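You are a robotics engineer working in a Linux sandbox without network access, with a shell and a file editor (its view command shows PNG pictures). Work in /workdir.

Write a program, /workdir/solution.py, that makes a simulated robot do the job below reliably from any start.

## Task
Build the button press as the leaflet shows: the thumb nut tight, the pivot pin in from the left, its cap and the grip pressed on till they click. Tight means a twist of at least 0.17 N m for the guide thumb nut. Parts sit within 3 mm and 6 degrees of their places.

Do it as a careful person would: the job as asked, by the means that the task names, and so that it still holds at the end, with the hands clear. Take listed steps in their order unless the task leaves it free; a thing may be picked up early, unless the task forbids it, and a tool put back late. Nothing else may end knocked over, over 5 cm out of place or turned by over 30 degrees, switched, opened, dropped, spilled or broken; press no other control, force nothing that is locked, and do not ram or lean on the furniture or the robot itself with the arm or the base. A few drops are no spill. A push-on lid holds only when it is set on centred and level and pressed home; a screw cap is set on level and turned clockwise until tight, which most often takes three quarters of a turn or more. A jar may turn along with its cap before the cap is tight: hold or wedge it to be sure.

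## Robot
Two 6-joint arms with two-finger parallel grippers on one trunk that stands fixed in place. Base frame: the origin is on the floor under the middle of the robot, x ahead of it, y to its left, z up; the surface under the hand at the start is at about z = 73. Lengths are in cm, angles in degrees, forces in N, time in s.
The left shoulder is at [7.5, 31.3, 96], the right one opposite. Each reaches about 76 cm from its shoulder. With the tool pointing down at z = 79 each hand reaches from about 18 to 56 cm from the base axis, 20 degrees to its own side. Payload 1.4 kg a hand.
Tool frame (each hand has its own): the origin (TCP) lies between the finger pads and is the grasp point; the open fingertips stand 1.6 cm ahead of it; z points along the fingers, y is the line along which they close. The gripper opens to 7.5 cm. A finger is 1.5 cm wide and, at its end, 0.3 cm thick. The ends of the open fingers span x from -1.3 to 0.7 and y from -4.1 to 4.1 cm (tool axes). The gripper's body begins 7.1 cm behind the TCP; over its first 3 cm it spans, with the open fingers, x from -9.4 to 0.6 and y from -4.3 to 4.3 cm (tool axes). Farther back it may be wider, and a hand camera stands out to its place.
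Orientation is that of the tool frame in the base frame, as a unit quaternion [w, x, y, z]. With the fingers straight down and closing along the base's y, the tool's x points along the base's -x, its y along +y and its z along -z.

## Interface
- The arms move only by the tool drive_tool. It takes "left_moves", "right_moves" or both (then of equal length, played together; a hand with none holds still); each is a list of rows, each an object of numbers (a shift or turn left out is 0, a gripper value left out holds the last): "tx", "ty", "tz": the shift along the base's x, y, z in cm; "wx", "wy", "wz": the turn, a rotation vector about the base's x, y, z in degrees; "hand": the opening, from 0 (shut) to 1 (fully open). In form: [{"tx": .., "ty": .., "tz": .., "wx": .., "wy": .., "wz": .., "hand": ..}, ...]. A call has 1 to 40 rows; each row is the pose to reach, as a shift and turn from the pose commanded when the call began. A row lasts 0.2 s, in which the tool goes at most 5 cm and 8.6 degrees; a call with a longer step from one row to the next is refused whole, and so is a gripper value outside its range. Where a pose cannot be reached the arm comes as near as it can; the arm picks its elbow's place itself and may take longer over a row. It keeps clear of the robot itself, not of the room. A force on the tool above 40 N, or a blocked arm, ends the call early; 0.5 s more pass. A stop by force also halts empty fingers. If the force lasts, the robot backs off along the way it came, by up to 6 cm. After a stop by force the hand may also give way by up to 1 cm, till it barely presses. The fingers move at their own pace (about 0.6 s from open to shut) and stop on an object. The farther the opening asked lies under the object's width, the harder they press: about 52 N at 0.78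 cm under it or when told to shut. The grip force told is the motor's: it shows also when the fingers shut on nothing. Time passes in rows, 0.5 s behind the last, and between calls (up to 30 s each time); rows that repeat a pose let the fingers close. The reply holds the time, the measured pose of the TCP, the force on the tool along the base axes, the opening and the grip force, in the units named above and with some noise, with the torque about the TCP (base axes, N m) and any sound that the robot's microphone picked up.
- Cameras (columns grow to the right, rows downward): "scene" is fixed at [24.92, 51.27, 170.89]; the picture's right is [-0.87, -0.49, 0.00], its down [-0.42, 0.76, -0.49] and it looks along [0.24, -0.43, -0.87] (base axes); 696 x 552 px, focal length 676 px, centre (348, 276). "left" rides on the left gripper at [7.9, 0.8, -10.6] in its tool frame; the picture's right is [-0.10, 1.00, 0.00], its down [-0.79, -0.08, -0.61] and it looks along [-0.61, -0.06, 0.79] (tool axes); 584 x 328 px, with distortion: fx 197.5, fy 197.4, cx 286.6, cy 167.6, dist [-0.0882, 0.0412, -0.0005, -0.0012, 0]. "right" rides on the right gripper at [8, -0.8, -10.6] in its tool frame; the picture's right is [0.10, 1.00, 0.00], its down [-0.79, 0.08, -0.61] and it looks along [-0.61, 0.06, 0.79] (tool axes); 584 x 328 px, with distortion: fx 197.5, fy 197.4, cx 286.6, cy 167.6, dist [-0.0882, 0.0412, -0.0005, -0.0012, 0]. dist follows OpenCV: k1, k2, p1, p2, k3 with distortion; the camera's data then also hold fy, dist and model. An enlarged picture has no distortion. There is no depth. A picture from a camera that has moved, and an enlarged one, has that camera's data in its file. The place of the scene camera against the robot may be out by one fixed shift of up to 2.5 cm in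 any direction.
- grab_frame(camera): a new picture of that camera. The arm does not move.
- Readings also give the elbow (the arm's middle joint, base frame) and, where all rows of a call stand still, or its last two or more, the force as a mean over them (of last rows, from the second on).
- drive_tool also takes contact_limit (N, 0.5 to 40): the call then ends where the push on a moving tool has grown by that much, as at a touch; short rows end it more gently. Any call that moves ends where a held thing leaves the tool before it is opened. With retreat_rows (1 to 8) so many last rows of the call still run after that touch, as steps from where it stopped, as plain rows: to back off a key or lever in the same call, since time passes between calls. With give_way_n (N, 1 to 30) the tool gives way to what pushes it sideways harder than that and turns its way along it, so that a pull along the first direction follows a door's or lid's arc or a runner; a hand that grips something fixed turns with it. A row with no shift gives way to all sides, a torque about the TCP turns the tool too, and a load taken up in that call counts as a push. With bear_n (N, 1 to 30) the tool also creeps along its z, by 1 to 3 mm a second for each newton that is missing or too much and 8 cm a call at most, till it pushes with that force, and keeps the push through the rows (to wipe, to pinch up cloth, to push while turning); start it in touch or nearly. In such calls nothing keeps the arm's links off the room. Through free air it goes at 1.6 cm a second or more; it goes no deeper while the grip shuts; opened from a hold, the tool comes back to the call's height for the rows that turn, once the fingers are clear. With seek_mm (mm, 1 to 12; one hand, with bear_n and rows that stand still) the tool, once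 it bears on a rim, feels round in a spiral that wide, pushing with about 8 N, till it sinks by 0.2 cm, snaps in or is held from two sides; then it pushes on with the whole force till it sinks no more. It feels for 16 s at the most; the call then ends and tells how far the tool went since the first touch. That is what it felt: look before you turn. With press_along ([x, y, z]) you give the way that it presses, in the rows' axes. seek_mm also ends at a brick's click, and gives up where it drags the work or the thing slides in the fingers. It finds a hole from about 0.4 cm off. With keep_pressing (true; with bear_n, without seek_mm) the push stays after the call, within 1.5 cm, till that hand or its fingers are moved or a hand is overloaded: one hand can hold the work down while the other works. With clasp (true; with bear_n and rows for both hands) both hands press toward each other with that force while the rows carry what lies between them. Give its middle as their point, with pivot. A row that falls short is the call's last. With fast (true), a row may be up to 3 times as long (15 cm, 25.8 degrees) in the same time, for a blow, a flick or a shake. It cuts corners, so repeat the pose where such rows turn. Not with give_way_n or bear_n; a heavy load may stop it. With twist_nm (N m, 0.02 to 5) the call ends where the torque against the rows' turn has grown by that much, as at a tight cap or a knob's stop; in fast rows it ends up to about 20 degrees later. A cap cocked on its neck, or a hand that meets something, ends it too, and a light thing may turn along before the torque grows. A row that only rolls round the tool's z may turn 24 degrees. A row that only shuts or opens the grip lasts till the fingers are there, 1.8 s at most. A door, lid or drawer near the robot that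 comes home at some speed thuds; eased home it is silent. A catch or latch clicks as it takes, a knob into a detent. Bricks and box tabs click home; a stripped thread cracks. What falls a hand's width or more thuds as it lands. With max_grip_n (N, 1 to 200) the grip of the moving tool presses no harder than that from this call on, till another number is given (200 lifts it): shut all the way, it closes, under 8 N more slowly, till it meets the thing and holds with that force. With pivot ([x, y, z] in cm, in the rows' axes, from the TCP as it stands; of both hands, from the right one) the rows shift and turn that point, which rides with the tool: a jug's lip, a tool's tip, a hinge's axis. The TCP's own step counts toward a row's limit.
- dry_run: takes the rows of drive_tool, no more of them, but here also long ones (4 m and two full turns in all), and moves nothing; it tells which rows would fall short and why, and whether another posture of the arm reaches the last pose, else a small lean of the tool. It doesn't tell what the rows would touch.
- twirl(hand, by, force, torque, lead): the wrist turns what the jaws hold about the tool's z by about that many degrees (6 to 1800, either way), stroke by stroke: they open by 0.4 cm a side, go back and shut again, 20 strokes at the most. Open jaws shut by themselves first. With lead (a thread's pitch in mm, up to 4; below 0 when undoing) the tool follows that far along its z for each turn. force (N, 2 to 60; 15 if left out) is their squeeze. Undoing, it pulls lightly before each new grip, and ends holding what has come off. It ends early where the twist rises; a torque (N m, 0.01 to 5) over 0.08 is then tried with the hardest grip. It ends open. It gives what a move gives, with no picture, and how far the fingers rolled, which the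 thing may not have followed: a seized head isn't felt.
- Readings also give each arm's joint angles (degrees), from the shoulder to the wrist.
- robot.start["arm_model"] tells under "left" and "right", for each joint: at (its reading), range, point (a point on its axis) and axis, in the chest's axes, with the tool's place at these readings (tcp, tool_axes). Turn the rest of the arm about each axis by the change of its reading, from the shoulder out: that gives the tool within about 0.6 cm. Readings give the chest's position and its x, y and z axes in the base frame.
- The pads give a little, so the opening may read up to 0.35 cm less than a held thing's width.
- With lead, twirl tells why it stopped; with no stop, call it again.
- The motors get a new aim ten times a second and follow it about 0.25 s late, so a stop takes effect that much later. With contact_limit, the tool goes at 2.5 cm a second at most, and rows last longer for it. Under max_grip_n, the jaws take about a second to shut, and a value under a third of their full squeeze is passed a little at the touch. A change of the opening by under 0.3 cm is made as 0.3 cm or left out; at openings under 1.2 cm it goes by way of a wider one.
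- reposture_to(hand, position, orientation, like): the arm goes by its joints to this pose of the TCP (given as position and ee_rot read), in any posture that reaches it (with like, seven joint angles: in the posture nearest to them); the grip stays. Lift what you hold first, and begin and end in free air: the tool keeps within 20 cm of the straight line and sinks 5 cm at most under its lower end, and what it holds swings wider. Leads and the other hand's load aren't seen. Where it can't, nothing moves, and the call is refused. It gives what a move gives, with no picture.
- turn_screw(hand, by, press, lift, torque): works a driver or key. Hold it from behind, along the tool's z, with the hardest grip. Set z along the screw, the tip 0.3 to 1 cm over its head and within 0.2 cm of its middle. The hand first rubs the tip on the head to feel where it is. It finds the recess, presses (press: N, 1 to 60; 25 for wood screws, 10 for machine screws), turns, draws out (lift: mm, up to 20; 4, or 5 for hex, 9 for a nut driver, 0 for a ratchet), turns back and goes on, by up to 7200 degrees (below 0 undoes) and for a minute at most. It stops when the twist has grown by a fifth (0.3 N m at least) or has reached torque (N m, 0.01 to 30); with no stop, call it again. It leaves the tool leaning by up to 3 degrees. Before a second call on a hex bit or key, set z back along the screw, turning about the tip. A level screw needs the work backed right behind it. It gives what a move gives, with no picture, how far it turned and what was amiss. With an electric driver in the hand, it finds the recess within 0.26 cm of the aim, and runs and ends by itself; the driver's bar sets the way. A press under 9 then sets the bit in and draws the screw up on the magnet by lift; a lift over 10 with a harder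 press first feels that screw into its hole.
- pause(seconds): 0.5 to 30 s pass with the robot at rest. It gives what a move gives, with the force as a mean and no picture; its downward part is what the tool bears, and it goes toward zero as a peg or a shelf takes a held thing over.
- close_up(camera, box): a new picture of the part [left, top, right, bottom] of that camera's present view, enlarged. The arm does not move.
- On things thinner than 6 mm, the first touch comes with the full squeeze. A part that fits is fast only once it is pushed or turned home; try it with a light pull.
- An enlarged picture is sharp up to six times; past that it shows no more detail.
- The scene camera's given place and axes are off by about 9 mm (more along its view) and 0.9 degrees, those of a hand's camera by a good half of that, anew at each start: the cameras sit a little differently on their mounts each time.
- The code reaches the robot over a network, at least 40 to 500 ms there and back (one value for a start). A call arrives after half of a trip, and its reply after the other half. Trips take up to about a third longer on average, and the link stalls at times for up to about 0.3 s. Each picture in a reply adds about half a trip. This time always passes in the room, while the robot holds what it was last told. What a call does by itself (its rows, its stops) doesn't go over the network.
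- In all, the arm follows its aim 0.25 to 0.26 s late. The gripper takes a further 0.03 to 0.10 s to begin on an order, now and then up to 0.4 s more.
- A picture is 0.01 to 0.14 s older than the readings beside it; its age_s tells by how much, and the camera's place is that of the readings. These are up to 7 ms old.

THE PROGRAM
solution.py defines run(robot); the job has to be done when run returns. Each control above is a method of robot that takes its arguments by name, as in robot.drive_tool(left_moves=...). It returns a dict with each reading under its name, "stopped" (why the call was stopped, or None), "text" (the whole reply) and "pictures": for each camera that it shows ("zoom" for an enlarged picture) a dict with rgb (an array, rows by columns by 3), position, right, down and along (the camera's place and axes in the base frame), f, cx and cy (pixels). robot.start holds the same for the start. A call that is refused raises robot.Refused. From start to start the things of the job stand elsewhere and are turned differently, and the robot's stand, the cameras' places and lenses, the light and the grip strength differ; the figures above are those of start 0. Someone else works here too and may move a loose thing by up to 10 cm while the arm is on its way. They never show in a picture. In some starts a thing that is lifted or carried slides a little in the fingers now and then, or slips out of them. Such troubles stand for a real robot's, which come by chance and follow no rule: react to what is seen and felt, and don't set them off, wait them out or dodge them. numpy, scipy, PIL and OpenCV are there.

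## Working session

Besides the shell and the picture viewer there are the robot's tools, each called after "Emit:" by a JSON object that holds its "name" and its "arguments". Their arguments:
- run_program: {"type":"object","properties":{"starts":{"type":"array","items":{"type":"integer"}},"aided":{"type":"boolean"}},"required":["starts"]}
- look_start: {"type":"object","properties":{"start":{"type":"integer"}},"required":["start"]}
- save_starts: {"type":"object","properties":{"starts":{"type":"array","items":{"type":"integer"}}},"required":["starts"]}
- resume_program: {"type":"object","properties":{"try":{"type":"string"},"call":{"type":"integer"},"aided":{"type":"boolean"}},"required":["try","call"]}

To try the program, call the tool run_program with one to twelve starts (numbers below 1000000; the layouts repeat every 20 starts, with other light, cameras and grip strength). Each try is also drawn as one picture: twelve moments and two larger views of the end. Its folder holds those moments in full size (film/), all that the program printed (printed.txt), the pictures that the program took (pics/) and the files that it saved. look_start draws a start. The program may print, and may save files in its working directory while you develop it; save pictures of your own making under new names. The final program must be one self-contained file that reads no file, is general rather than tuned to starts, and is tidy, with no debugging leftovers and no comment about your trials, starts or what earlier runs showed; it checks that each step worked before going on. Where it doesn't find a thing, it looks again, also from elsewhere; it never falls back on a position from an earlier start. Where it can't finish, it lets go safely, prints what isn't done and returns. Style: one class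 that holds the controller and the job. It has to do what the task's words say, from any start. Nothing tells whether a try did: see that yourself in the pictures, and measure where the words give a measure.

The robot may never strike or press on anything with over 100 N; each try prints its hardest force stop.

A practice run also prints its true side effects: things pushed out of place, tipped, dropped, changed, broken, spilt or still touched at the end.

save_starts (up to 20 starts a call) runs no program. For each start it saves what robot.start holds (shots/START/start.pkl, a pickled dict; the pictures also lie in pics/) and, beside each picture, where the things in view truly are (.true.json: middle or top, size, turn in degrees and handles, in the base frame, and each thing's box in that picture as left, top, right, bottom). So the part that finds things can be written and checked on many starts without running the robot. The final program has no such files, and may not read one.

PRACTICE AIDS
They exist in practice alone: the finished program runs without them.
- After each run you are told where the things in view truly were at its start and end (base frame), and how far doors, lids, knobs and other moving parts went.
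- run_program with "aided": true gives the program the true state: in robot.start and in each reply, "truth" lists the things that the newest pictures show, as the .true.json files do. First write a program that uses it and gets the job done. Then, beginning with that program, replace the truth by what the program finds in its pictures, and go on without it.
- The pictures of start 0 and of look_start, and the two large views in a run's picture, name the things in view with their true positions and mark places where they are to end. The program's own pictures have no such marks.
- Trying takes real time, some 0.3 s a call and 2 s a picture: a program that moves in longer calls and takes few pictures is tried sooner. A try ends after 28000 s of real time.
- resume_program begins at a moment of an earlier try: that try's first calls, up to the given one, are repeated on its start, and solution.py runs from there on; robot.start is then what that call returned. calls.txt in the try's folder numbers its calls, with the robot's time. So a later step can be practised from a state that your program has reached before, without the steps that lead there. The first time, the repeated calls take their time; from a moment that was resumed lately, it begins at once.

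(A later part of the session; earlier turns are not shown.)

View /tmp/sc0.png

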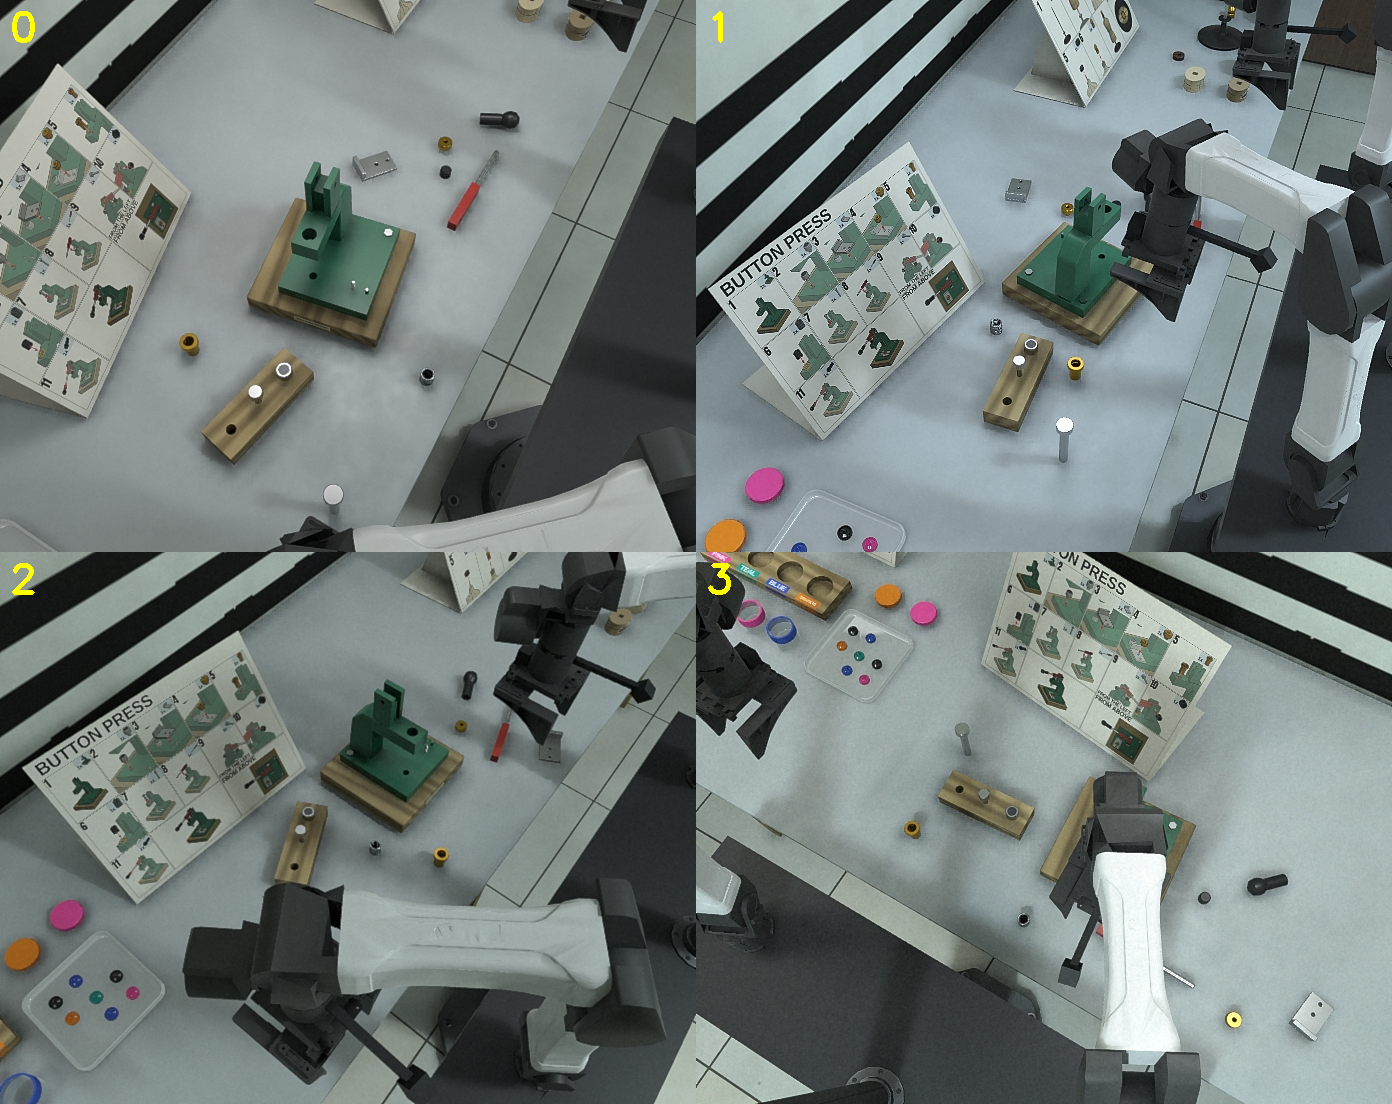

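View /tmp/sc1.png

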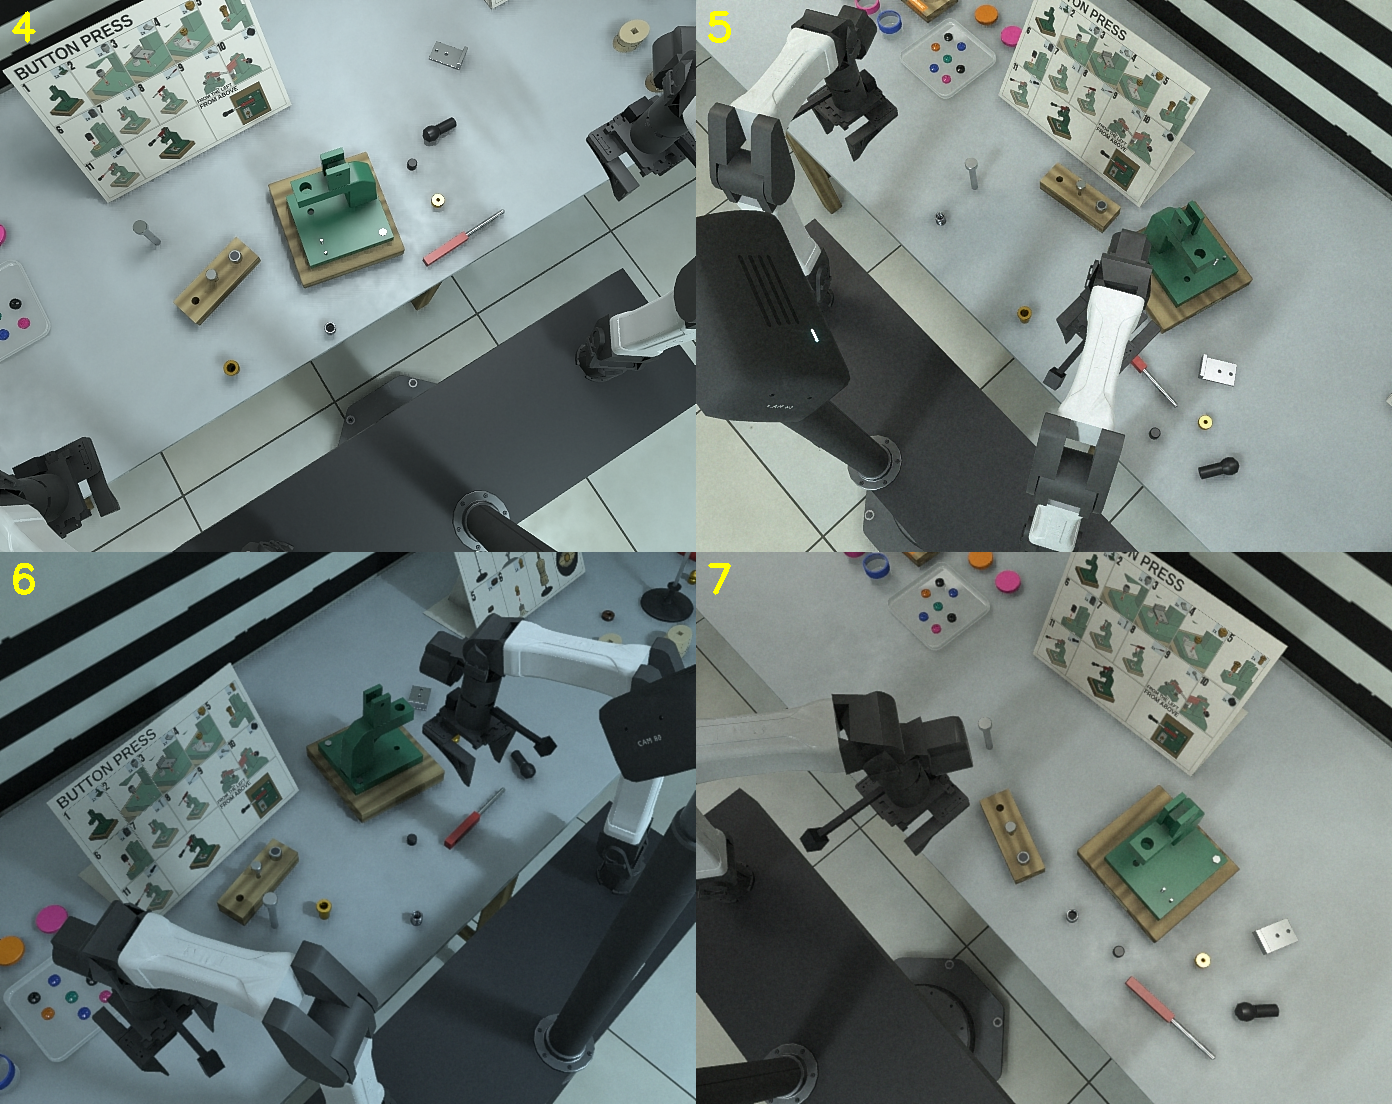

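View /tmp/sc2.png

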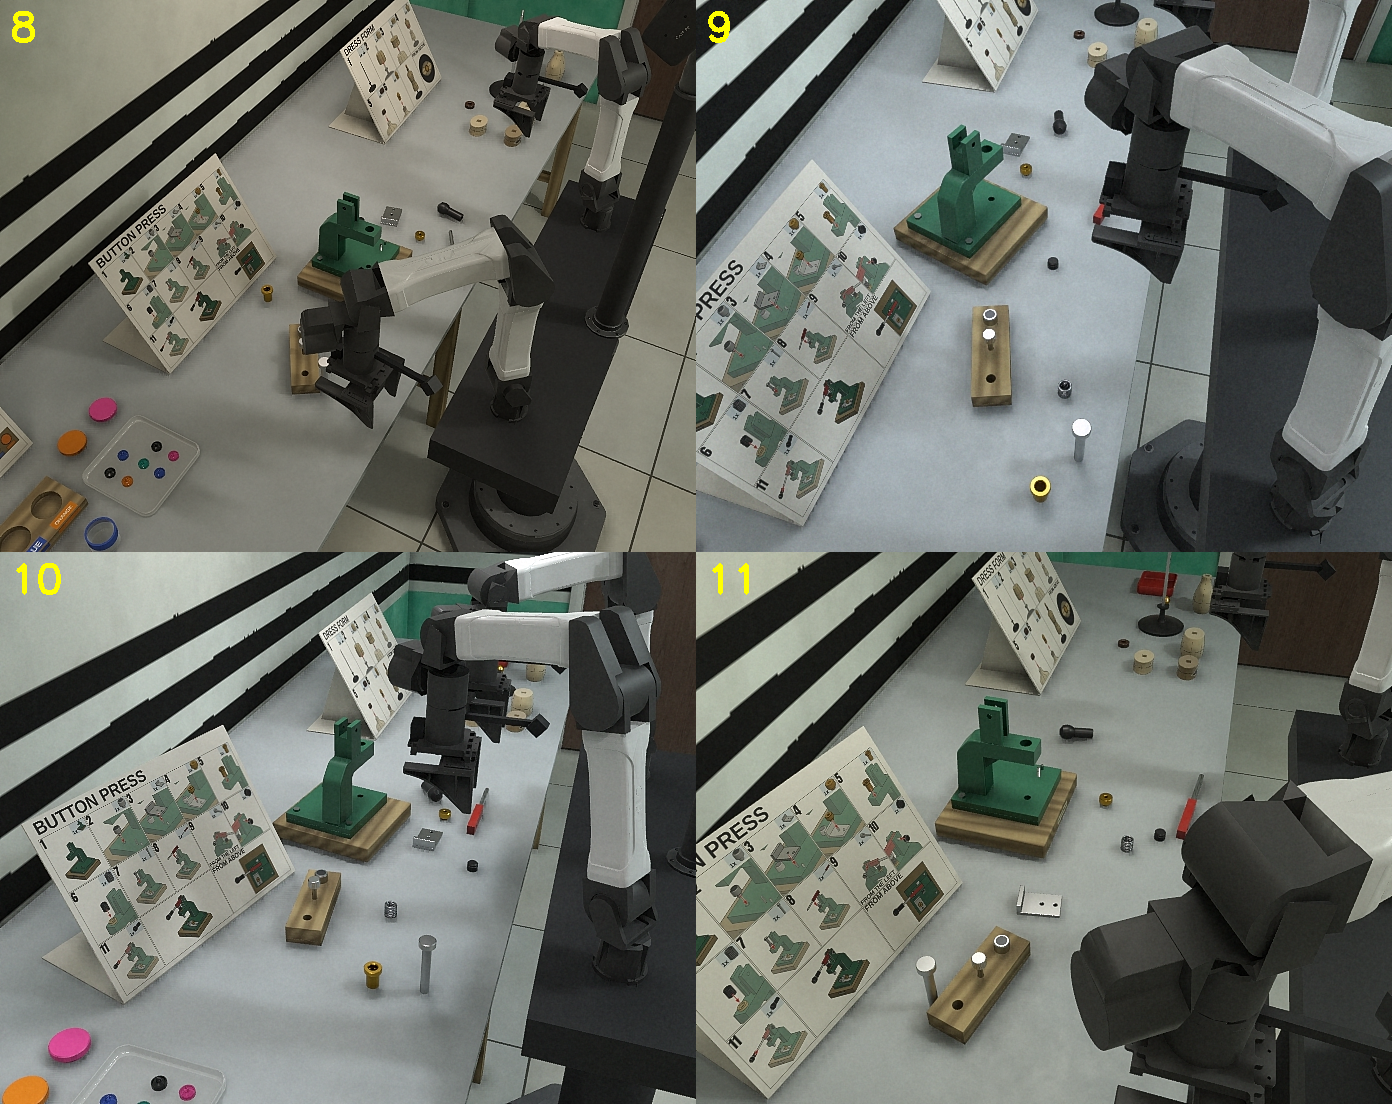

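View /tmp/sc3.png

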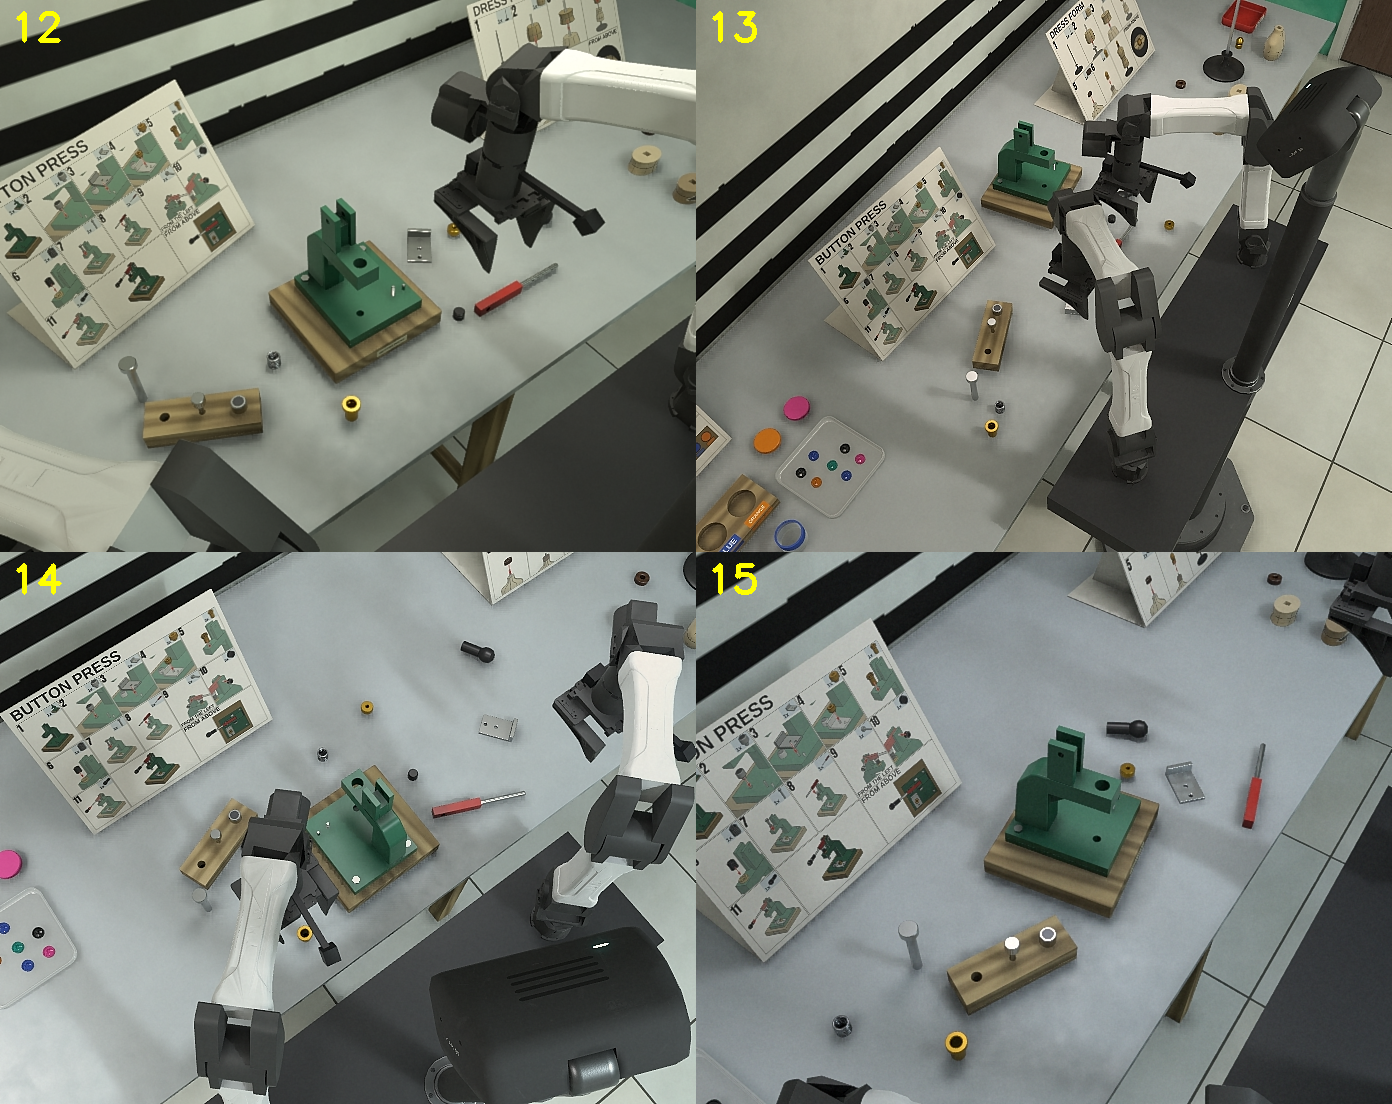

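View /tmp/sc4.png

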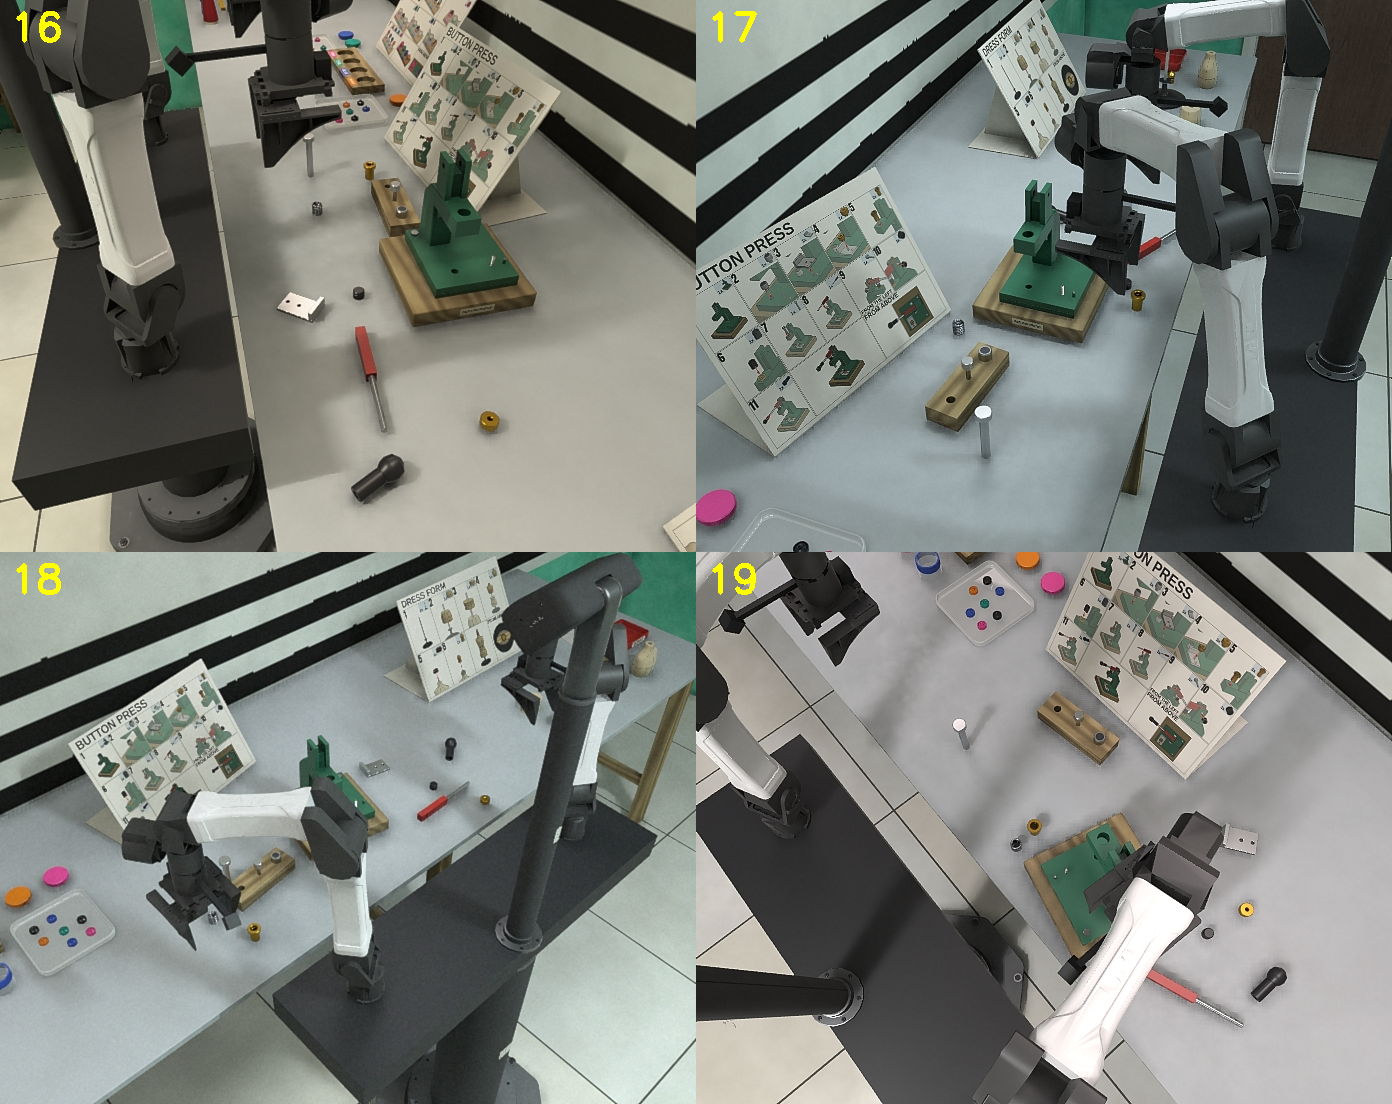

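```bash
cd /workdir; cat > solution.py <<'E'
def run(robot):
    for y in range(135,440,85):
        for x in range(10,290,105):
            robot.close_up(camera='scene',box=[x,y,x+116,y+92])
E
```

```text
(no output)
```

Emit:
{"name": "run_program", "arguments": {"starts": [1]}}

```text
start 1: the program ran to its end; ended at 1 s after 12 calls; force stops 0; side effects: none; picture: runs/003_start1/film.png
truly, at the start (base frame, cm): press frame middle [51.7, -5.7, 85.1], turned -13.0 degrees; lower die middle [53.2, 13.9, 76.4], turned -87.0 degrees; guide bush middle [45.1, 13.9, 74.8], turned -98.0 degrees; return spring middle [61.7, 10.2, 74.2], turned 133.0 degrees; press ram middle [41.1, 29.5, 78.0], turned -163.0 degrees; press lever middle [35.7, -30.1, 74.0], turned 11.0 degrees; pivot pin middle [53.0, 19.4, 77.0], turned -87.0 degrees; edge guide middle [73.7, -26.5, 74.1], turned -77.0 degrees; pivot cap middle [52.7, -29.3, 73.8], turned 89.0 degrees; lever grip middle [46.2, -32.4, 74.4], turned 27.0 degrees; guide thumb nut middle [61.5, -23.9, 73.9], turned -149.0 degrees; die block middle [53.0, 19.4, 74.6], turned -87.0 degrees
truly, at the end (base frame, cm): press frame middle [51.7, -5.7, 85.1], turned -13.0 degrees; lower die middle [53.2, 13.9, 76.4], turned -87.0 degrees; guide bush middle [45.1, 13.9, 74.8], turned -98.0 degrees; return spring middle [61.7, 10.2, 74.2], turned 133.0 degrees; press ram middle [41.1, 29.5, 78.0], turned -163.0 degrees; press lever middle [35.7, -30.1, 74.0], turned 11.0 degrees; pivot pin middle [53.0, 19.4, 77.0], turned -87.0 degrees; edge guide middle [73.7, -26.5, 74.1], turned -77.0 degrees; pivot cap middle [52.7, -29.3, 73.8], turned 89.0 degrees; lever grip middle [46.2, -32.4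, 74.4], turned 27.0 degrees; guide thumb nut middle [61.5, -23.9, 73.9], turned -149.0 degrees; die block middle [53.0, 19.4, 74.6], turned -87.0 degrees
```

```bash
cd /workdir; cat > /tmp/leaf.py <<'E'
import cv2, numpy as np, json, glob
d='runs/003_start1/pics/'
c=json.load(open(d+'000_scene.json'))
def K(c): return np.array([[c['f'],0,c['cx']],[0,c['f'],c['cy']],[0,0,1]])
src=np.float32([[13,286],[213,142],[288,283],[127,439]])
W,H=2000,1400
Hm=cv2.getPerspectiveTransform(src,np.float32([[0,0],[W,0],[W,H],[0,H]]))
out=np.zeros((H,W,3),np.uint8)
for f in sorted(glob.glob(d+'*_zoom.png')):
    z=json.load(open(f[:-4]+'.json'))
    im=cv2.imread(f)
    M=Hm@K(c)@np.linalg.inv(K(z))
    w=cv2.warpPerspective(im,M,(W,H),flags=cv2.INTER_CUBIC)
    m=cv2.warpPerspective(np.full(im.shape[:2],255,np.uint8),M,(W,H))
    m=cv2.erode(m,np.ones((7,7)))>250
    out[m]=w[m]
print(z)
cv2.imwrite('/tmp/leaf.png',out)
cv2.imwrite('/tmp/leafa.png',cv2.resize(out[150:1000,:1200],None,fx=1.2,fy=1.2))
cv2.imwrite('/tmp/leafb.png',cv2.resize(out[150:,800:],None,fx=1.1,fy=1.1))
E
python3 /tmp/leaf.py
```

```text
{'position': [21.69, 85.41, 179.16], 'right': [-0.9215, -0.3885, 0.0], 'down': [-0.2821, 0.6691, -0.6875], 'along': [0.2671, -0.6335, -0.7261], 'f': 4549.8, 'cx': 768.0, 'cy': -684.0, 'age_s': 0.12}
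```

View /tmp/leaf.png

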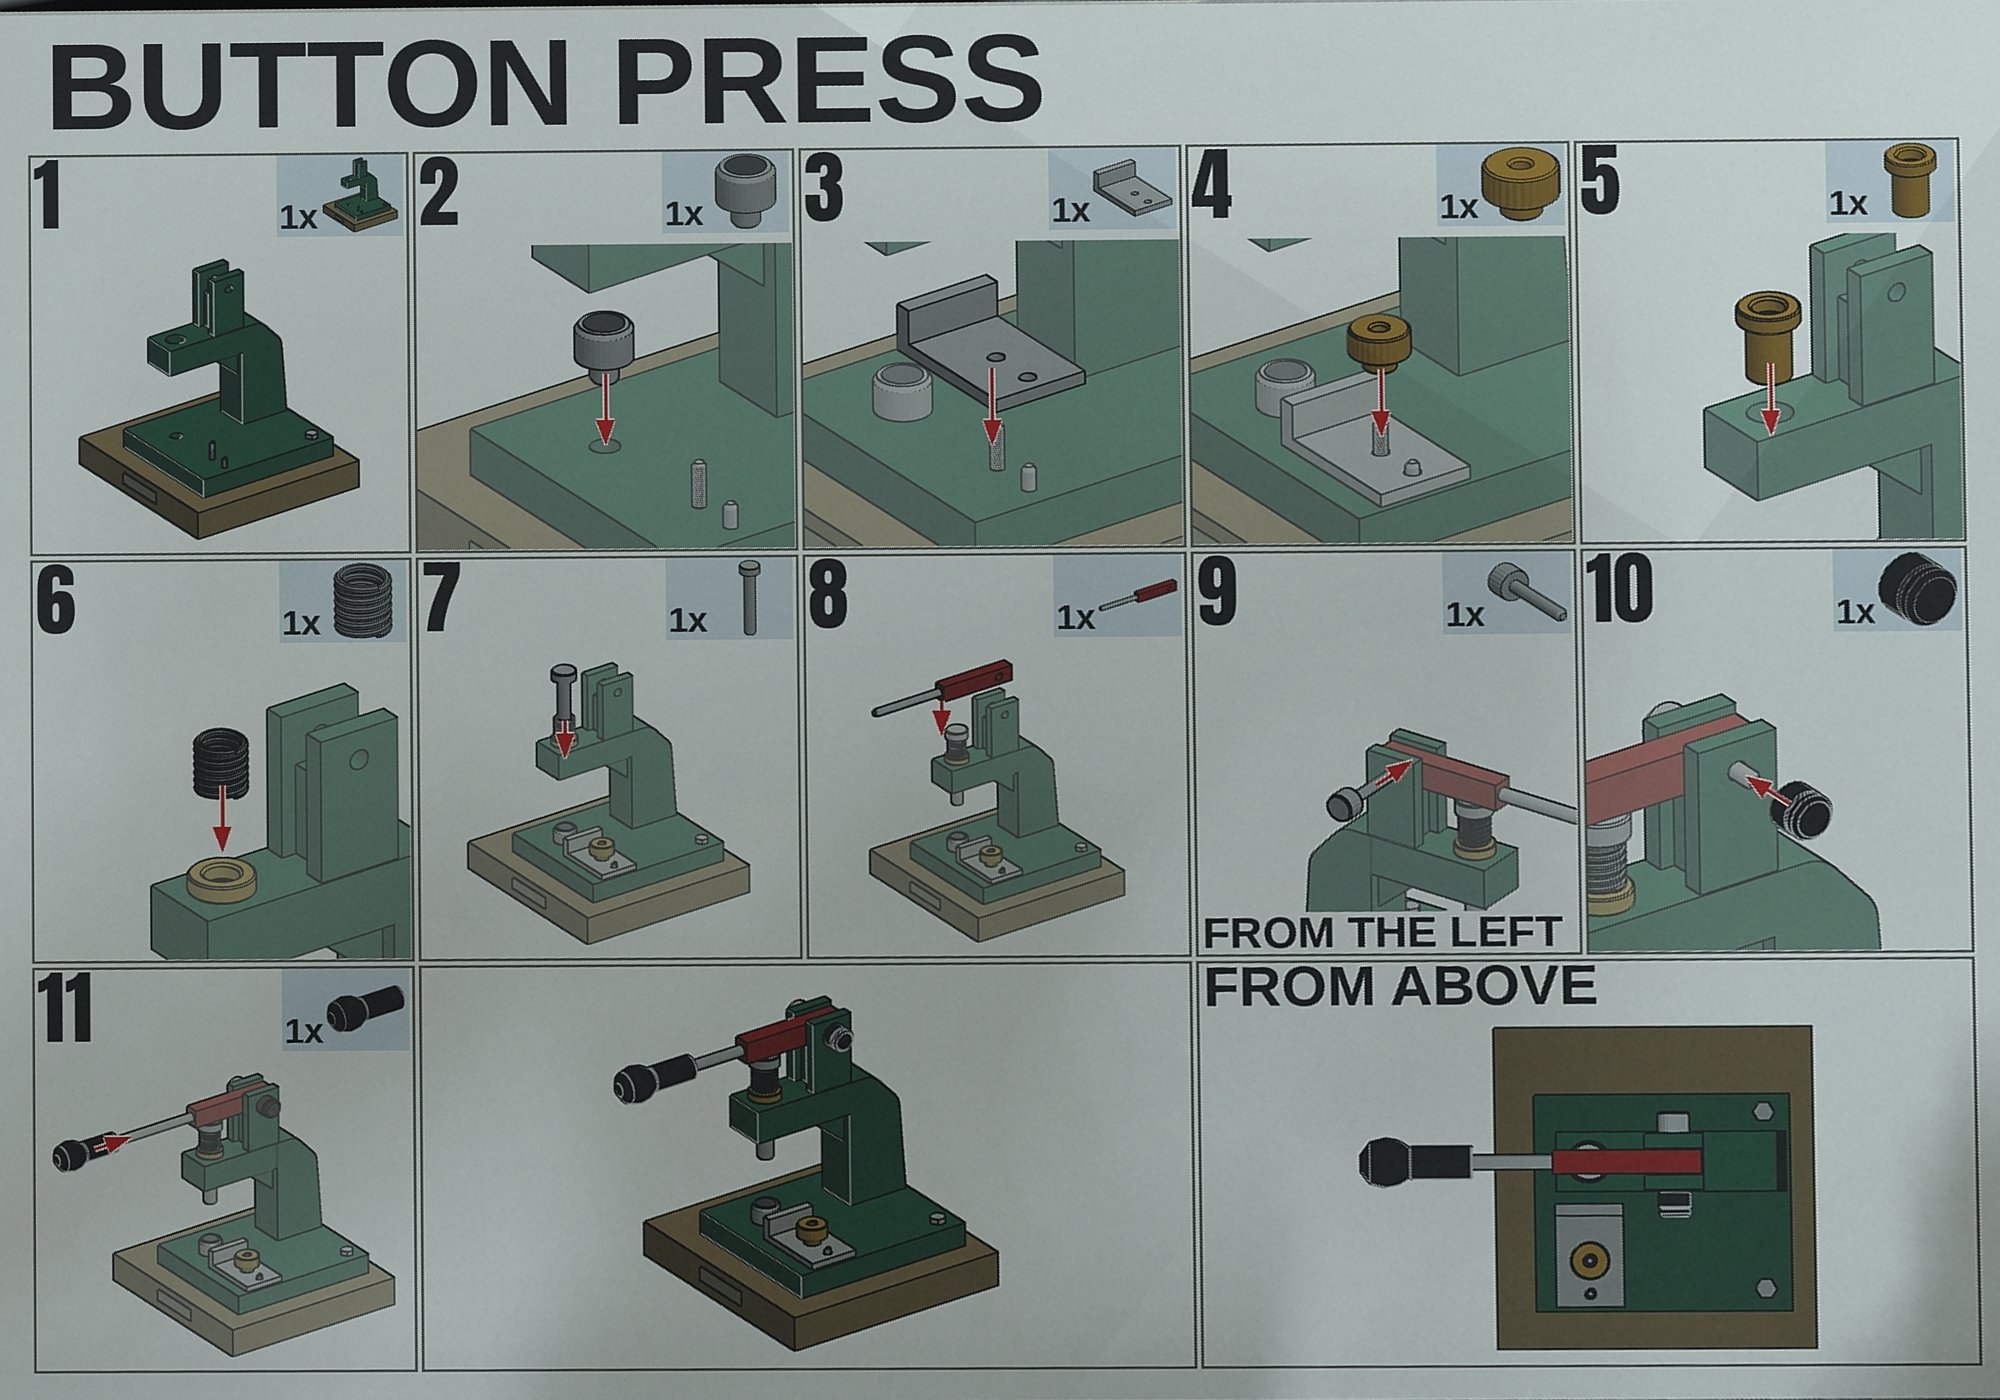

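```bash
cd /workdir; cat > solution.py <<'E'
import time, os, sys
def run(robot):
    print(os.getcwd(), sys.version, os.cpu_count())
    def T(name,f,**k):
        t=time.time(); r=f(**k); print('---',name,round(time.time()-t,2),list(r.keys()),list(r.get('pictures',{}).keys())); print(r['text']); return r
    T('drive',robot.drive_tool,left_moves=[{'tx':2*i} for i in range(1,6)])
    T('drive',robot.drive_tool,left_moves=[{'tx':0.1}])
    T('drive',robot.drive_tool,left_moves=[{'tx':0.0}]*3)
    T('pause',robot.pause,seconds=5)
    T('grab',robot.grab_frame,camera='left')
    r=T('zoom',robot.close_up,camera='left',box=[150,80,430,240])
    print({k:v for k,v in r['pictures']['zoom'].items() if k!='rgb'})
    r=T('zoom',robot.close_up,camera='left',box=[0,0,584,328])
    print({k:v for k,v in r['pictures']['zoom'].items() if k!='rgb'})
    r=T('zoom',robot.close_up,camera='left',box=[0,0,100,100])
    print({k:v for k,v in r['pictures']['zoom'].items() if k!='rgb'})
    T('dry',robot.dry_run,left_moves=[{'tx':20},{'tx':40},{'tx':60}])
    T('drive',robot.drive_tool,left_moves=[{'hand':0}]*5)
    r=T('zoom',robot.close_up,camera='left',box=[190,110,390,222])
    T('drive',robot.drive_tool,left_moves=[{'tz':0.1*i} for i in range(40)])
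    T('grab',robot.grab_frame,camera='scene')
E
```

```text
(no output)
```

Emit:
{"name": "run_program", "arguments": {"starts": [0], "aided": true}}

```text
start 0: the program ran to its end; ended at 19 s after 13 calls; force stops 0; side effects: none; picture: runs/004_start0/film.png
truly, at the start (base frame, cm): press frame middle [53.7, 4.1, 85.1], turned -170.0 degrees; lower die middle [50.7, 23.6, 76.4], turned -101.0 degrees; guide bush middle [65.9, 26.4, 74.8], turned -135.0 degrees; return spring middle [32.4, 13.0, 74.2], turned -112.0 degrees; press ram middle [35.1, 36.2, 78.0], turned 2.0 degrees; press lever middle [40.7, -22.8, 74.0], turned -1.0 degrees; pivot pin middle [51.8, 29.0, 77.0], turned -101.0 degrees; edge guide middle [58.5, -18.9, 74.1], turned -127.0 degrees; pivot cap middle [46.7, -23.6, 73.8], turned -147.0 degrees; lever grip middle [43.1, -39.2, 74.4], turned 68.0 degrees; guide thumb nut middle [49.5, -29.1, 73.9], turned 0.0 degrees; torn waist middle [39.0, -71.0, 74.7], turned -90.0 degrees; die block middle [51.8, 29.0, 74.6], turned -101.0 degrees; new waist middle [50.0, -71.0, 74.7], turned -90.0 degrees
truly, at the end (base frame, cm): press frame middle [53.7, 4.1, 85.1], turned -170.0 degrees; lower die middle [50.7, 23.6, 76.4], turned -101.0 degrees; guide bush middle [65.9, 26.4, 74.8], turned -135.0 degrees; return spring middle [32.4, 13.0, 74.2], turned -112.0 degrees; press ram middle [35.1, 36.2, 78.0], turned 2.0 degrees; press lever middle [40.7, -22.8, 74.0], turned -1.0 degrees; pivot pin middle [51.8, 29.0, 77.0], turned -101.0 degrees; edge guide middle [58.5, -18.9, 74.1], turned -127.0 degrees; pivot cap middle [46.7, -23.6, 73.8], turned -147.0 degrees; lever grip middle [43.1, -39.2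, 74.4], turned 68.0 degrees; guide thumb nut middle [49.5, -29.1, 73.9], turned 0.0 degrees; die block middle [51.8, 29.0, 74.6], turned -101.0 degrees; torn waist middle [39.0, -71.0, 74.7], turned -90.0 degrees; pink coat button middle [61.2, 63.2, 74.2], turned 146.0 degrees; blue coat button middle [61.3, 67.5, 74.2], turned -82.0 degrees; new waist middle [50.0, -71.0, 74.7], turned -90.0 degrees
'chest axes', 'truth', 'pictures'] []
t: 12.2
left_position: [34.07, 48.93, 99.1]
left_ee_rot: [0.002, -0.001, 1.0, 0.008]
left_ft_force: [-2.5, -0.7, -1.1]
left_mean force: [-1.55, -0.66, -0.81]
left_torque: [-0.01, -0.05, -0.03]
left_finger_gap: 0.0
left_gripper_force: 40.0
left_joint angles: [-30.0, 22.8, 0.0, 74.6, 81.9, 90.6, -29.9]
left_elbow: [16.6, 36.09, 120.29]
right_position: [28.16, -43.53, 98.99]
right_ee_rot: [-0.007, 0.0, 1.0, 0.001]
right_ft_force: [0.3, 0.8, 0.3]
right_mean force: [0.08, 0.08, -0.14]
right_torque: [-0.01, 0.0, -0.02]
right_finger_gap: 7.51
right_gripper_force: 0.0
right_joint angles: [-26.9, 6.4, 0.0, 95.7, 78.7, 90.2, -26.8]
right_elbow: [10.37, -32.18, 122.21]
left joints allow a turn about the tool's z of: [90.0, -150.0]
chest position: [-0.01, -0.01, 96.0]
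chest axes: [[1.0, 0.0, 0.0], [0.0, 1.0, 0.0], [0.0, 0.0, 1.0]]
--- zoom 0.44 ['stopped', 'text', '2.84 times; it has an f, cx and cy of its own', 'truth', 'pictures'] ['zoom']
2.84 times; it has an f, cx and cy of its own
--- drive 2.37 ['stopped', 'text', 't', 'left_position', 'left_ee_rot', 'left_ft_force', 'left_torque', 'left_finger_gap', 'left_gripper_force', 'left_joint angles', 'left_elbow', 'left hand out of reach, approached as far as the arm can', 'right_position', 'right_ee_rot', 'right_ft_force', 'right_torque', 'right_finger_gap', 'right_gripper_force', 'right_joint angles', 'right_elbow', "left joints allow a turn about the tool's z of", 'chest position', 'chest axes', 'truth', 'pictures'] []
t: 18.4
left_position: [34.12, 48.68, 101.47]
left_ee_rot: [0.005, 0.0, 1.0, 0.01]
left_ft_force: [-3.0, -1.8, -1.6]
left_torque: [0.02, -0.02, -0.03]
left_finger_gap: 0.0
left_gripper_force: 40.1
left_joint angles: [-29.6, 23.2, 0.0, 68.5, 87.3, 90.6, -29.6]
left_elbow: [16.8, 36.1, 120.3]
left hand out of reach, approached as far as the arm can: row 27 (row 27: joint 4 at its end (1 is at the shoulder); short by 0.3 cm and 0.0 degrees)
right_position: [28.16, -43.53, 98.99]
right_ee_rot: [-0.007, 0.0, 1.0, 0.001]
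right_ft_force: [-0.4, 0.2, -0.4]
right_torque: [0.01, 0.0, 0.01]
right_finger_gap: 7.51
right_gripper_force: 0.1
right_joint angles: [-26.9, 6.4, 0.0, 95.7, 78.7, 90.2, -26.8]
right_elbow: [10.37, -32.18, 122.21]
left joints allow a turn about the tool's z of: [90.0, -20.0]
chest position: [-0.01, -0.01, 96.0]
chest axes: [[1.0, 0.0, 0.0], [0.0, 1.0, 0.0], [0.0, 0.0, 1.0]]
--- grab 0.68 ['stopped', 'text', 'taken', 'truth', 'pictures'] ['scene']
taken
```

```bash
cd /workdir; d=$(ls -d runs/* | tail -1); echo $d; cat $d/printed.txt | grep -v '^right\|^chest'; cat $d/calls.txt | cut -c1-200; ls $d/pics
```

```text
runs/004_start0
/workdir/runs/004_start0 3.13.15 (main, Aug  5 2026, 12:25:43) [GCC 15.3.0] 2
--- drive 0.69 ['stopped', 'text', 't', 'left_position', 'left_ee_rot', 'left_ft_force', 'left_torque', 'left_finger_gap', 'left_gripper_force', 'left_joint angles', 'left_elbow', 'right_position', 'right_ee_rot', 'right_ft_force', 'right_torque', 'right_finger_gap', 'right_gripper_force', 'right_joint angles', 'right_elbow', "left joints allow a turn about the tool's z of", 'chest position', 'chest axes', 'truth', 'pictures'] []
t: 1.6
left_position: [33.82, 48.95, 99.14]
left_ee_rot: [0.003, -0.001, 1.0, 0.008]
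left_ft_force: [-4.2, -3.1, -1.2]
left_torque: [0.02, -0.04, 0.01]
left_finger_gap: 7.51
left_gripper_force: 0.0
left_joint angles: [-30.2, 22.2, 0.0, 75.3, 81.7, 90.5, -30.2]
left_elbow: [16.4, 36.01, 120.39]
left joints allow a turn about the tool's z of: [90.0, -150.0]
--- drive 0.32 ['stopped', 'text', 't', 'left_position', 'left_ee_rot', 'left_ft_force', 'left_torque', 'left_finger_gap', 'left_gripper_force', 'left_joint angles', 'left_elbow', 'right_position', 'right_ee_rot', 'right_ft_force', 'right_torque', 'right_finger_gap', 'right_gripper_force', 'right_joint angles', 'right_elbow', "left joints allow a turn about the tool's z of", 'chest position', 'chest axes', 'truth', 'pictures'] []
t: 2.4
left_position: [34.04, 48.95, 99.13]
left_ee_rot: [0.004, -0.001, 1.0, 0.008]
left_ft_force: [-2.0, -1.3, -1.5]
left_torque: [-0.01, -0.05, 0.0]
left_finger_gap: 7.51
left_gripper_force: 0.1
left_joint angles: [-30.1, 22.6, 0.0, 74.7, 81.8, 90.5, -30.0]
left_elbow: [16.52, 36.1, 120.4]
left joints allow a turn about the tool's z of: [90.0, -150.0]
--- drive 0.44 ['stopped', 'text', 't', 'left_position', 'left_ee_rot', 'left_ft_force', 'left_mean force', 'left_torque', 'left_finger_gap', 'left_gripper_force', 'left_joint angles', 'left_elbow', 'right_position', 'right_ee_rot', 'right_ft_force', 'right_mean force', 'right_torque', 'right_finger_gap', 'right_gripper_force', 'right_joint angles', 'right_elbow', "left joints allow a turn about the tool's z of", 'chest position', 'chest axes', 'truth', 'pictures'] []
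t: 3.7
left_position: [34.05, 48.95, 99.13]
left_ee_rot: [0.004, -0.001, 1.0, 0.008]
left_ft_force: [-2.3, -1.0, -2.1]
left_mean force: [-2.7, -0.9, -1.48]
left_torque: [0.0, -0.04, 0.01]
left_finger_gap: 7.51
left_gripper_force: 0.0
left_joint angles: [-30.1, 22.6, 0.0, 74.7, 81.8, 90.5, -30.0]
left_elbow: [16.52, 36.1, 120.4]
left joints allow a turn about the tool's z of: [90.0, -150.0]
--- pause 1.81 ['stopped', 'text', 't', 'left_position', 'left_ee_rot', 'left_ft_force', 'left_mean force', 'left_torque', 'left_finger_gap', 'left_gripper_force', 'left_joint angles', 'left_elbow', 'right_position', 'right_ee_rot', 'right_ft_force', 'right_mean force', 'right_torque', 'right_finger_gap', 'right_gripper_force', 'right_joint angles', 'right_elbow', 'chest position', 'chest axes', 'truth', 'pictures'] []
t: 9.3
left_position: [34.08, 48.95, 99.14]
left_ee_rot: [0.004, -0.001, 1.0, 0.008]
left_ft_force: [-2.4, -1.6, -1.6]
left_mean force: [-2.49, -1.14, -1.25]
left_torque: [-0.03, -0.03, -0.04]
left_finger_gap: 7.51
left_gripper_force: 0.0
left_joint angles: [-30.0, 22.6, 0.0, 74.6, 81.8, 90.5, -30.0]
left_elbow: [16.52, 36.1, 120.4]
--- grab 0.58 ['stopped', 'text', 'taken', 'truth', 'pictures'] ['left']
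taken
--- zoom 0.48 ['stopped', 'text', '1.95 times; it has an f, cx and cy of its own', 'truth', 'pictures'] ['zoom']
1.95 times; it has an f, cx and cy of its own
{'position': array([ 26.02,  49.45, 109.71]), 'right': array([0.0967, 0.9952, 0.0176]), 'down': array([ 0.7814, -0.0869,  0.618 ]), 'along': array([ 0.6166, -0.046 , -0.786 ]), 'f': 385.7, 'cx': 283.8, 'cy': 179.0, 'age_s': 0.121}
--- zoom 0.46 ['stopped', 'text', '0.95 times; it has an f, cx and cy of its own', 'truth', 'pictures'] ['zoom']
0.95 times; it has an f, cx and cy of its own
{'position': array([ 26.02,  49.45, 109.71]), 'right': array([0.0967, 0.9952, 0.0176]), 'down': array([ 0.7813, -0.0869,  0.618 ]), 'along': array([ 0.6166, -0.046 , -0.786 ]), 'f': 188.4, 'cx': 287.2, 'cy': 167.1, 'age_s': 0.135}
--- zoom 0.33 ['stopped', 'text', '3.10 times; it has an f, cx and cy of its own', 'truth', 'pictures'] ['zoom']
3.10 times; it has an f, cx and cy of its own
{'position': array([ 26.02,  49.45, 109.71]), 'right': array([0.0967, 0.9952, 0.0176]), 'down': array([ 0.7813, -0.0869,  0.618 ]), 'along': array([ 0.6166, -0.046 , -0.786 ]), 'f': 613.2, 'cx': 1030.0, 'cy': 534.9, 'age_s': 0.125}
--- dry 0.16 ['stopped', 'text', 'left hand would fall short', 'truth', 'pictures'] []
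left hand would fall short: row 1, 2, 3 (row 1: joint 4 at its end (1 is at the shoulder); short by 15.1 cm and 0.0 degrees; no clear posture reaches the last pose from here)
--- drive 0.87 ['stopped', 'text', 't', 'left_position', 'left_ee_rot', 'left_ft_force', 'left_mean force', 'left_torque', 'left_finger_gap', 'left_gripper_force', 'left_joint angles', 'left_elbow', 'right_position', 'right_ee_rot', 'right_ft_force', 'right_mean force', 'right_torque', 'right_finger_gap', 'right_gripper_force', 'right_joint angles', 'right_elbow', "left joints allow a turn about the tool's z of", 'chest position', 'chest axes', 'truth', 'pictures'] []
t: 12.2
left_position: [34.07, 48.93, 99.1]
left_ee_rot: [0.002, -0.001, 1.0, 0.008]
left_ft_force: [-2.5, -0.7, -1.1]
left_mean force: [-1.55, -0.66, -0.81]
left_torque: [-0.01, -0.05, -0.03]
left_finger_gap: 0.0
left_gripper_force: 40.0
left_joint angles: [-30.0, 22.8, 0.0, 74.6, 81.9, 90.6, -29.9]
left_elbow: [16.6, 36.09, 120.29]
left joints allow a turn about the tool's z of: [90.0, -150.0]
--- zoom 0.44 ['stopped', 'text', '2.84 times; it has an f, cx and cy of its own', 'truth', 'pictures'] ['zoom']
2.84 times; it has an f, cx and cy of its own
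--- drive 2.37 ['stopped', 'text', 't', 'left_position', 'left_ee_rot', 'left_ft_force', 'left_torque', 'left_finger_gap', 'left_gripper_force', 'left_joint angles', 'left_elbow', 'left hand out of reach, approached as far as the arm can', 'right_position', 'right_ee_rot', 'right_ft_force', 'right_torque', 'right_finger_gap', 'right_gripper_force', 'right_joint angles', 'right_elbow', "left joints allow a turn about the tool's z of", 'chest position', 'chest axes', 'truth', 'pictures'] []
t: 18.4
left_position: [34.12, 48.68, 101.47]
left_ee_rot: [0.005, 0.0, 1.0, 0.01]
left_ft_force: [-3.0, -1.8, -1.6]
left_torque: [0.02, -0.02, -0.03]
left_finger_gap: 0.0
left_gripper_force: 40.1
left_joint angles: [-29.6, 23.2, 0.0, 68.5, 87.3, 90.6, -29.6]
left_elbow: [16.8, 36.1, 120.3]
left hand out of reach, approached as far as the arm can: row 27 (row 27: joint 4 at its end (1 is at the shoulder); short by 0.3 cm and 0.0 degrees)
left joints allow a turn about the tool's z of: [90.0, -20.0]
--- grab 0.68 ['stopped', 'text', 'taken', 'truth', 'pictures'] ['scene']
taken
1 1.6 s drive_tool
2 2.4 s drive_tool
3 3.7 s drive_tool
4 9.3 s pause
5 9.4 s grab_frame
6 9.6 s close_up
7 9.8 s close_up
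8 10.0 s close_up
9 10.1 s dry_run
10 12.2 s drive_tool
11 12.3 s close_up
12 18.4 s drive_tool
13 18.5 s grab_frame
000_left.json
000_left.png
000_right.json
000_right.png
000_scene.json
000_scene.png
006_left.json
006_left.png
007_zoom.json
007_zoom.png
008_zoom.json
008_zoom.png
009_zoom.json
009_zoom.png
012_zoom.json
012_zoom.png
015_scene.json
015_scene.png
```

```bash
cd /workdir; python3 -c "
import cv2,numpy as np
d='runs/004_start0/pics/'
a=[cv2.imread(d+n) for n in ['006_left.png','007_zoom.png','008_zoom.png','012_zoom.png']]
print([x.shape for x in a])
cv2.imwrite('/tmp/a.png',np.vstack([np.hstack(a[:2]),np.hstack(a[2:])]))"; cat runs/004_start0/pics/012_zoom.json
```

```text
[(328, 584, 3), (327, 584, 3), (327, 584, 3), (327, 584, 3)]
{"position": [26.03, 49.43, 109.69], "right": [0.0954, 0.9953, 0.0176], "down": [0.7833, -0.086, 0.6157], "along": [0.6142, -0.0449, -0.7878], "f": 560.1, "cx": 281.0, "cy": 168.1, "age_s": 0.111}Traceback (most recent call last):
  File "<string>", line 6, in <module>
    cv2.imwrite('/tmp/a.png',np.vstack([np.hstack(a[:2]),np.hstack(a[2:])]))
                                        ~~~~~~~~~^^^^^^^
    return _nx.concatenate(arrs, 1, dtype=dtype, casting=casting)
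           ~~~~~~~~~~~~~~~^^^^^^^^^^^^^^^^^^^^^^^^^^^^^^^^^^^^^^^
ValueError: all the input array dimensions except for the concatenation axis must match exactly, but along dimension 0, the array at index 0 has size 328 and the array at index 1 has size 327
```

View /tmp/a.png

```text
The path /tmp/a.png does not exist. Please provide a valid path.
```

```bash
cd /workdir; mkdir -p dev; cat > dev/mont.py <<'E'
#!/usr/bin/env python3
"""mont.py out cols scale files..."""
import sys,cv2,numpy as np,os
def mont(ims,cols,scale=1.0,labels=None):
    ims=[cv2.resize(i,None,fx=scale,fy=scale,interpolation=cv2.INTER_AREA if scale<1 else cv2.INTER_CUBIC) for i in ims]
    h=max(i.shape[0] for i in ims); w=max(i.shape[1] for i in ims)
    rows=(len(ims)+cols-1)//cols
    out=np.zeros((rows*h,cols*w,3),np.uint8)
    for k,i in enumerate(ims):
        y,x=k//cols*h,k%cols*w
        out[y:y+i.shape[0],x:x+i.shape[1]]=i
        if labels: cv2.putText(out,labels[k],(x+3,y+14),0,0.45,(0,255,255),1,cv2.LINE_AA)
    return out
if __name__=='__main__':
    fs=sys.argv[4:]
    cv2.imwrite(sys.argv[1],mont([cv2.imread(f) for f in fs],int(sys.argv[2]),float(sys.argv[3]),[os.path.basename(f)[:-4] for f in fs]))
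E
chmod +x dev/mont.py; d=runs/004_start0/pics; dev/mont.py /tmp/a.png 2 1 $d/006_left.png $d/007_zoom.png $d/008_zoom.png $d/012_zoom.png
```

```text
(no output)
```

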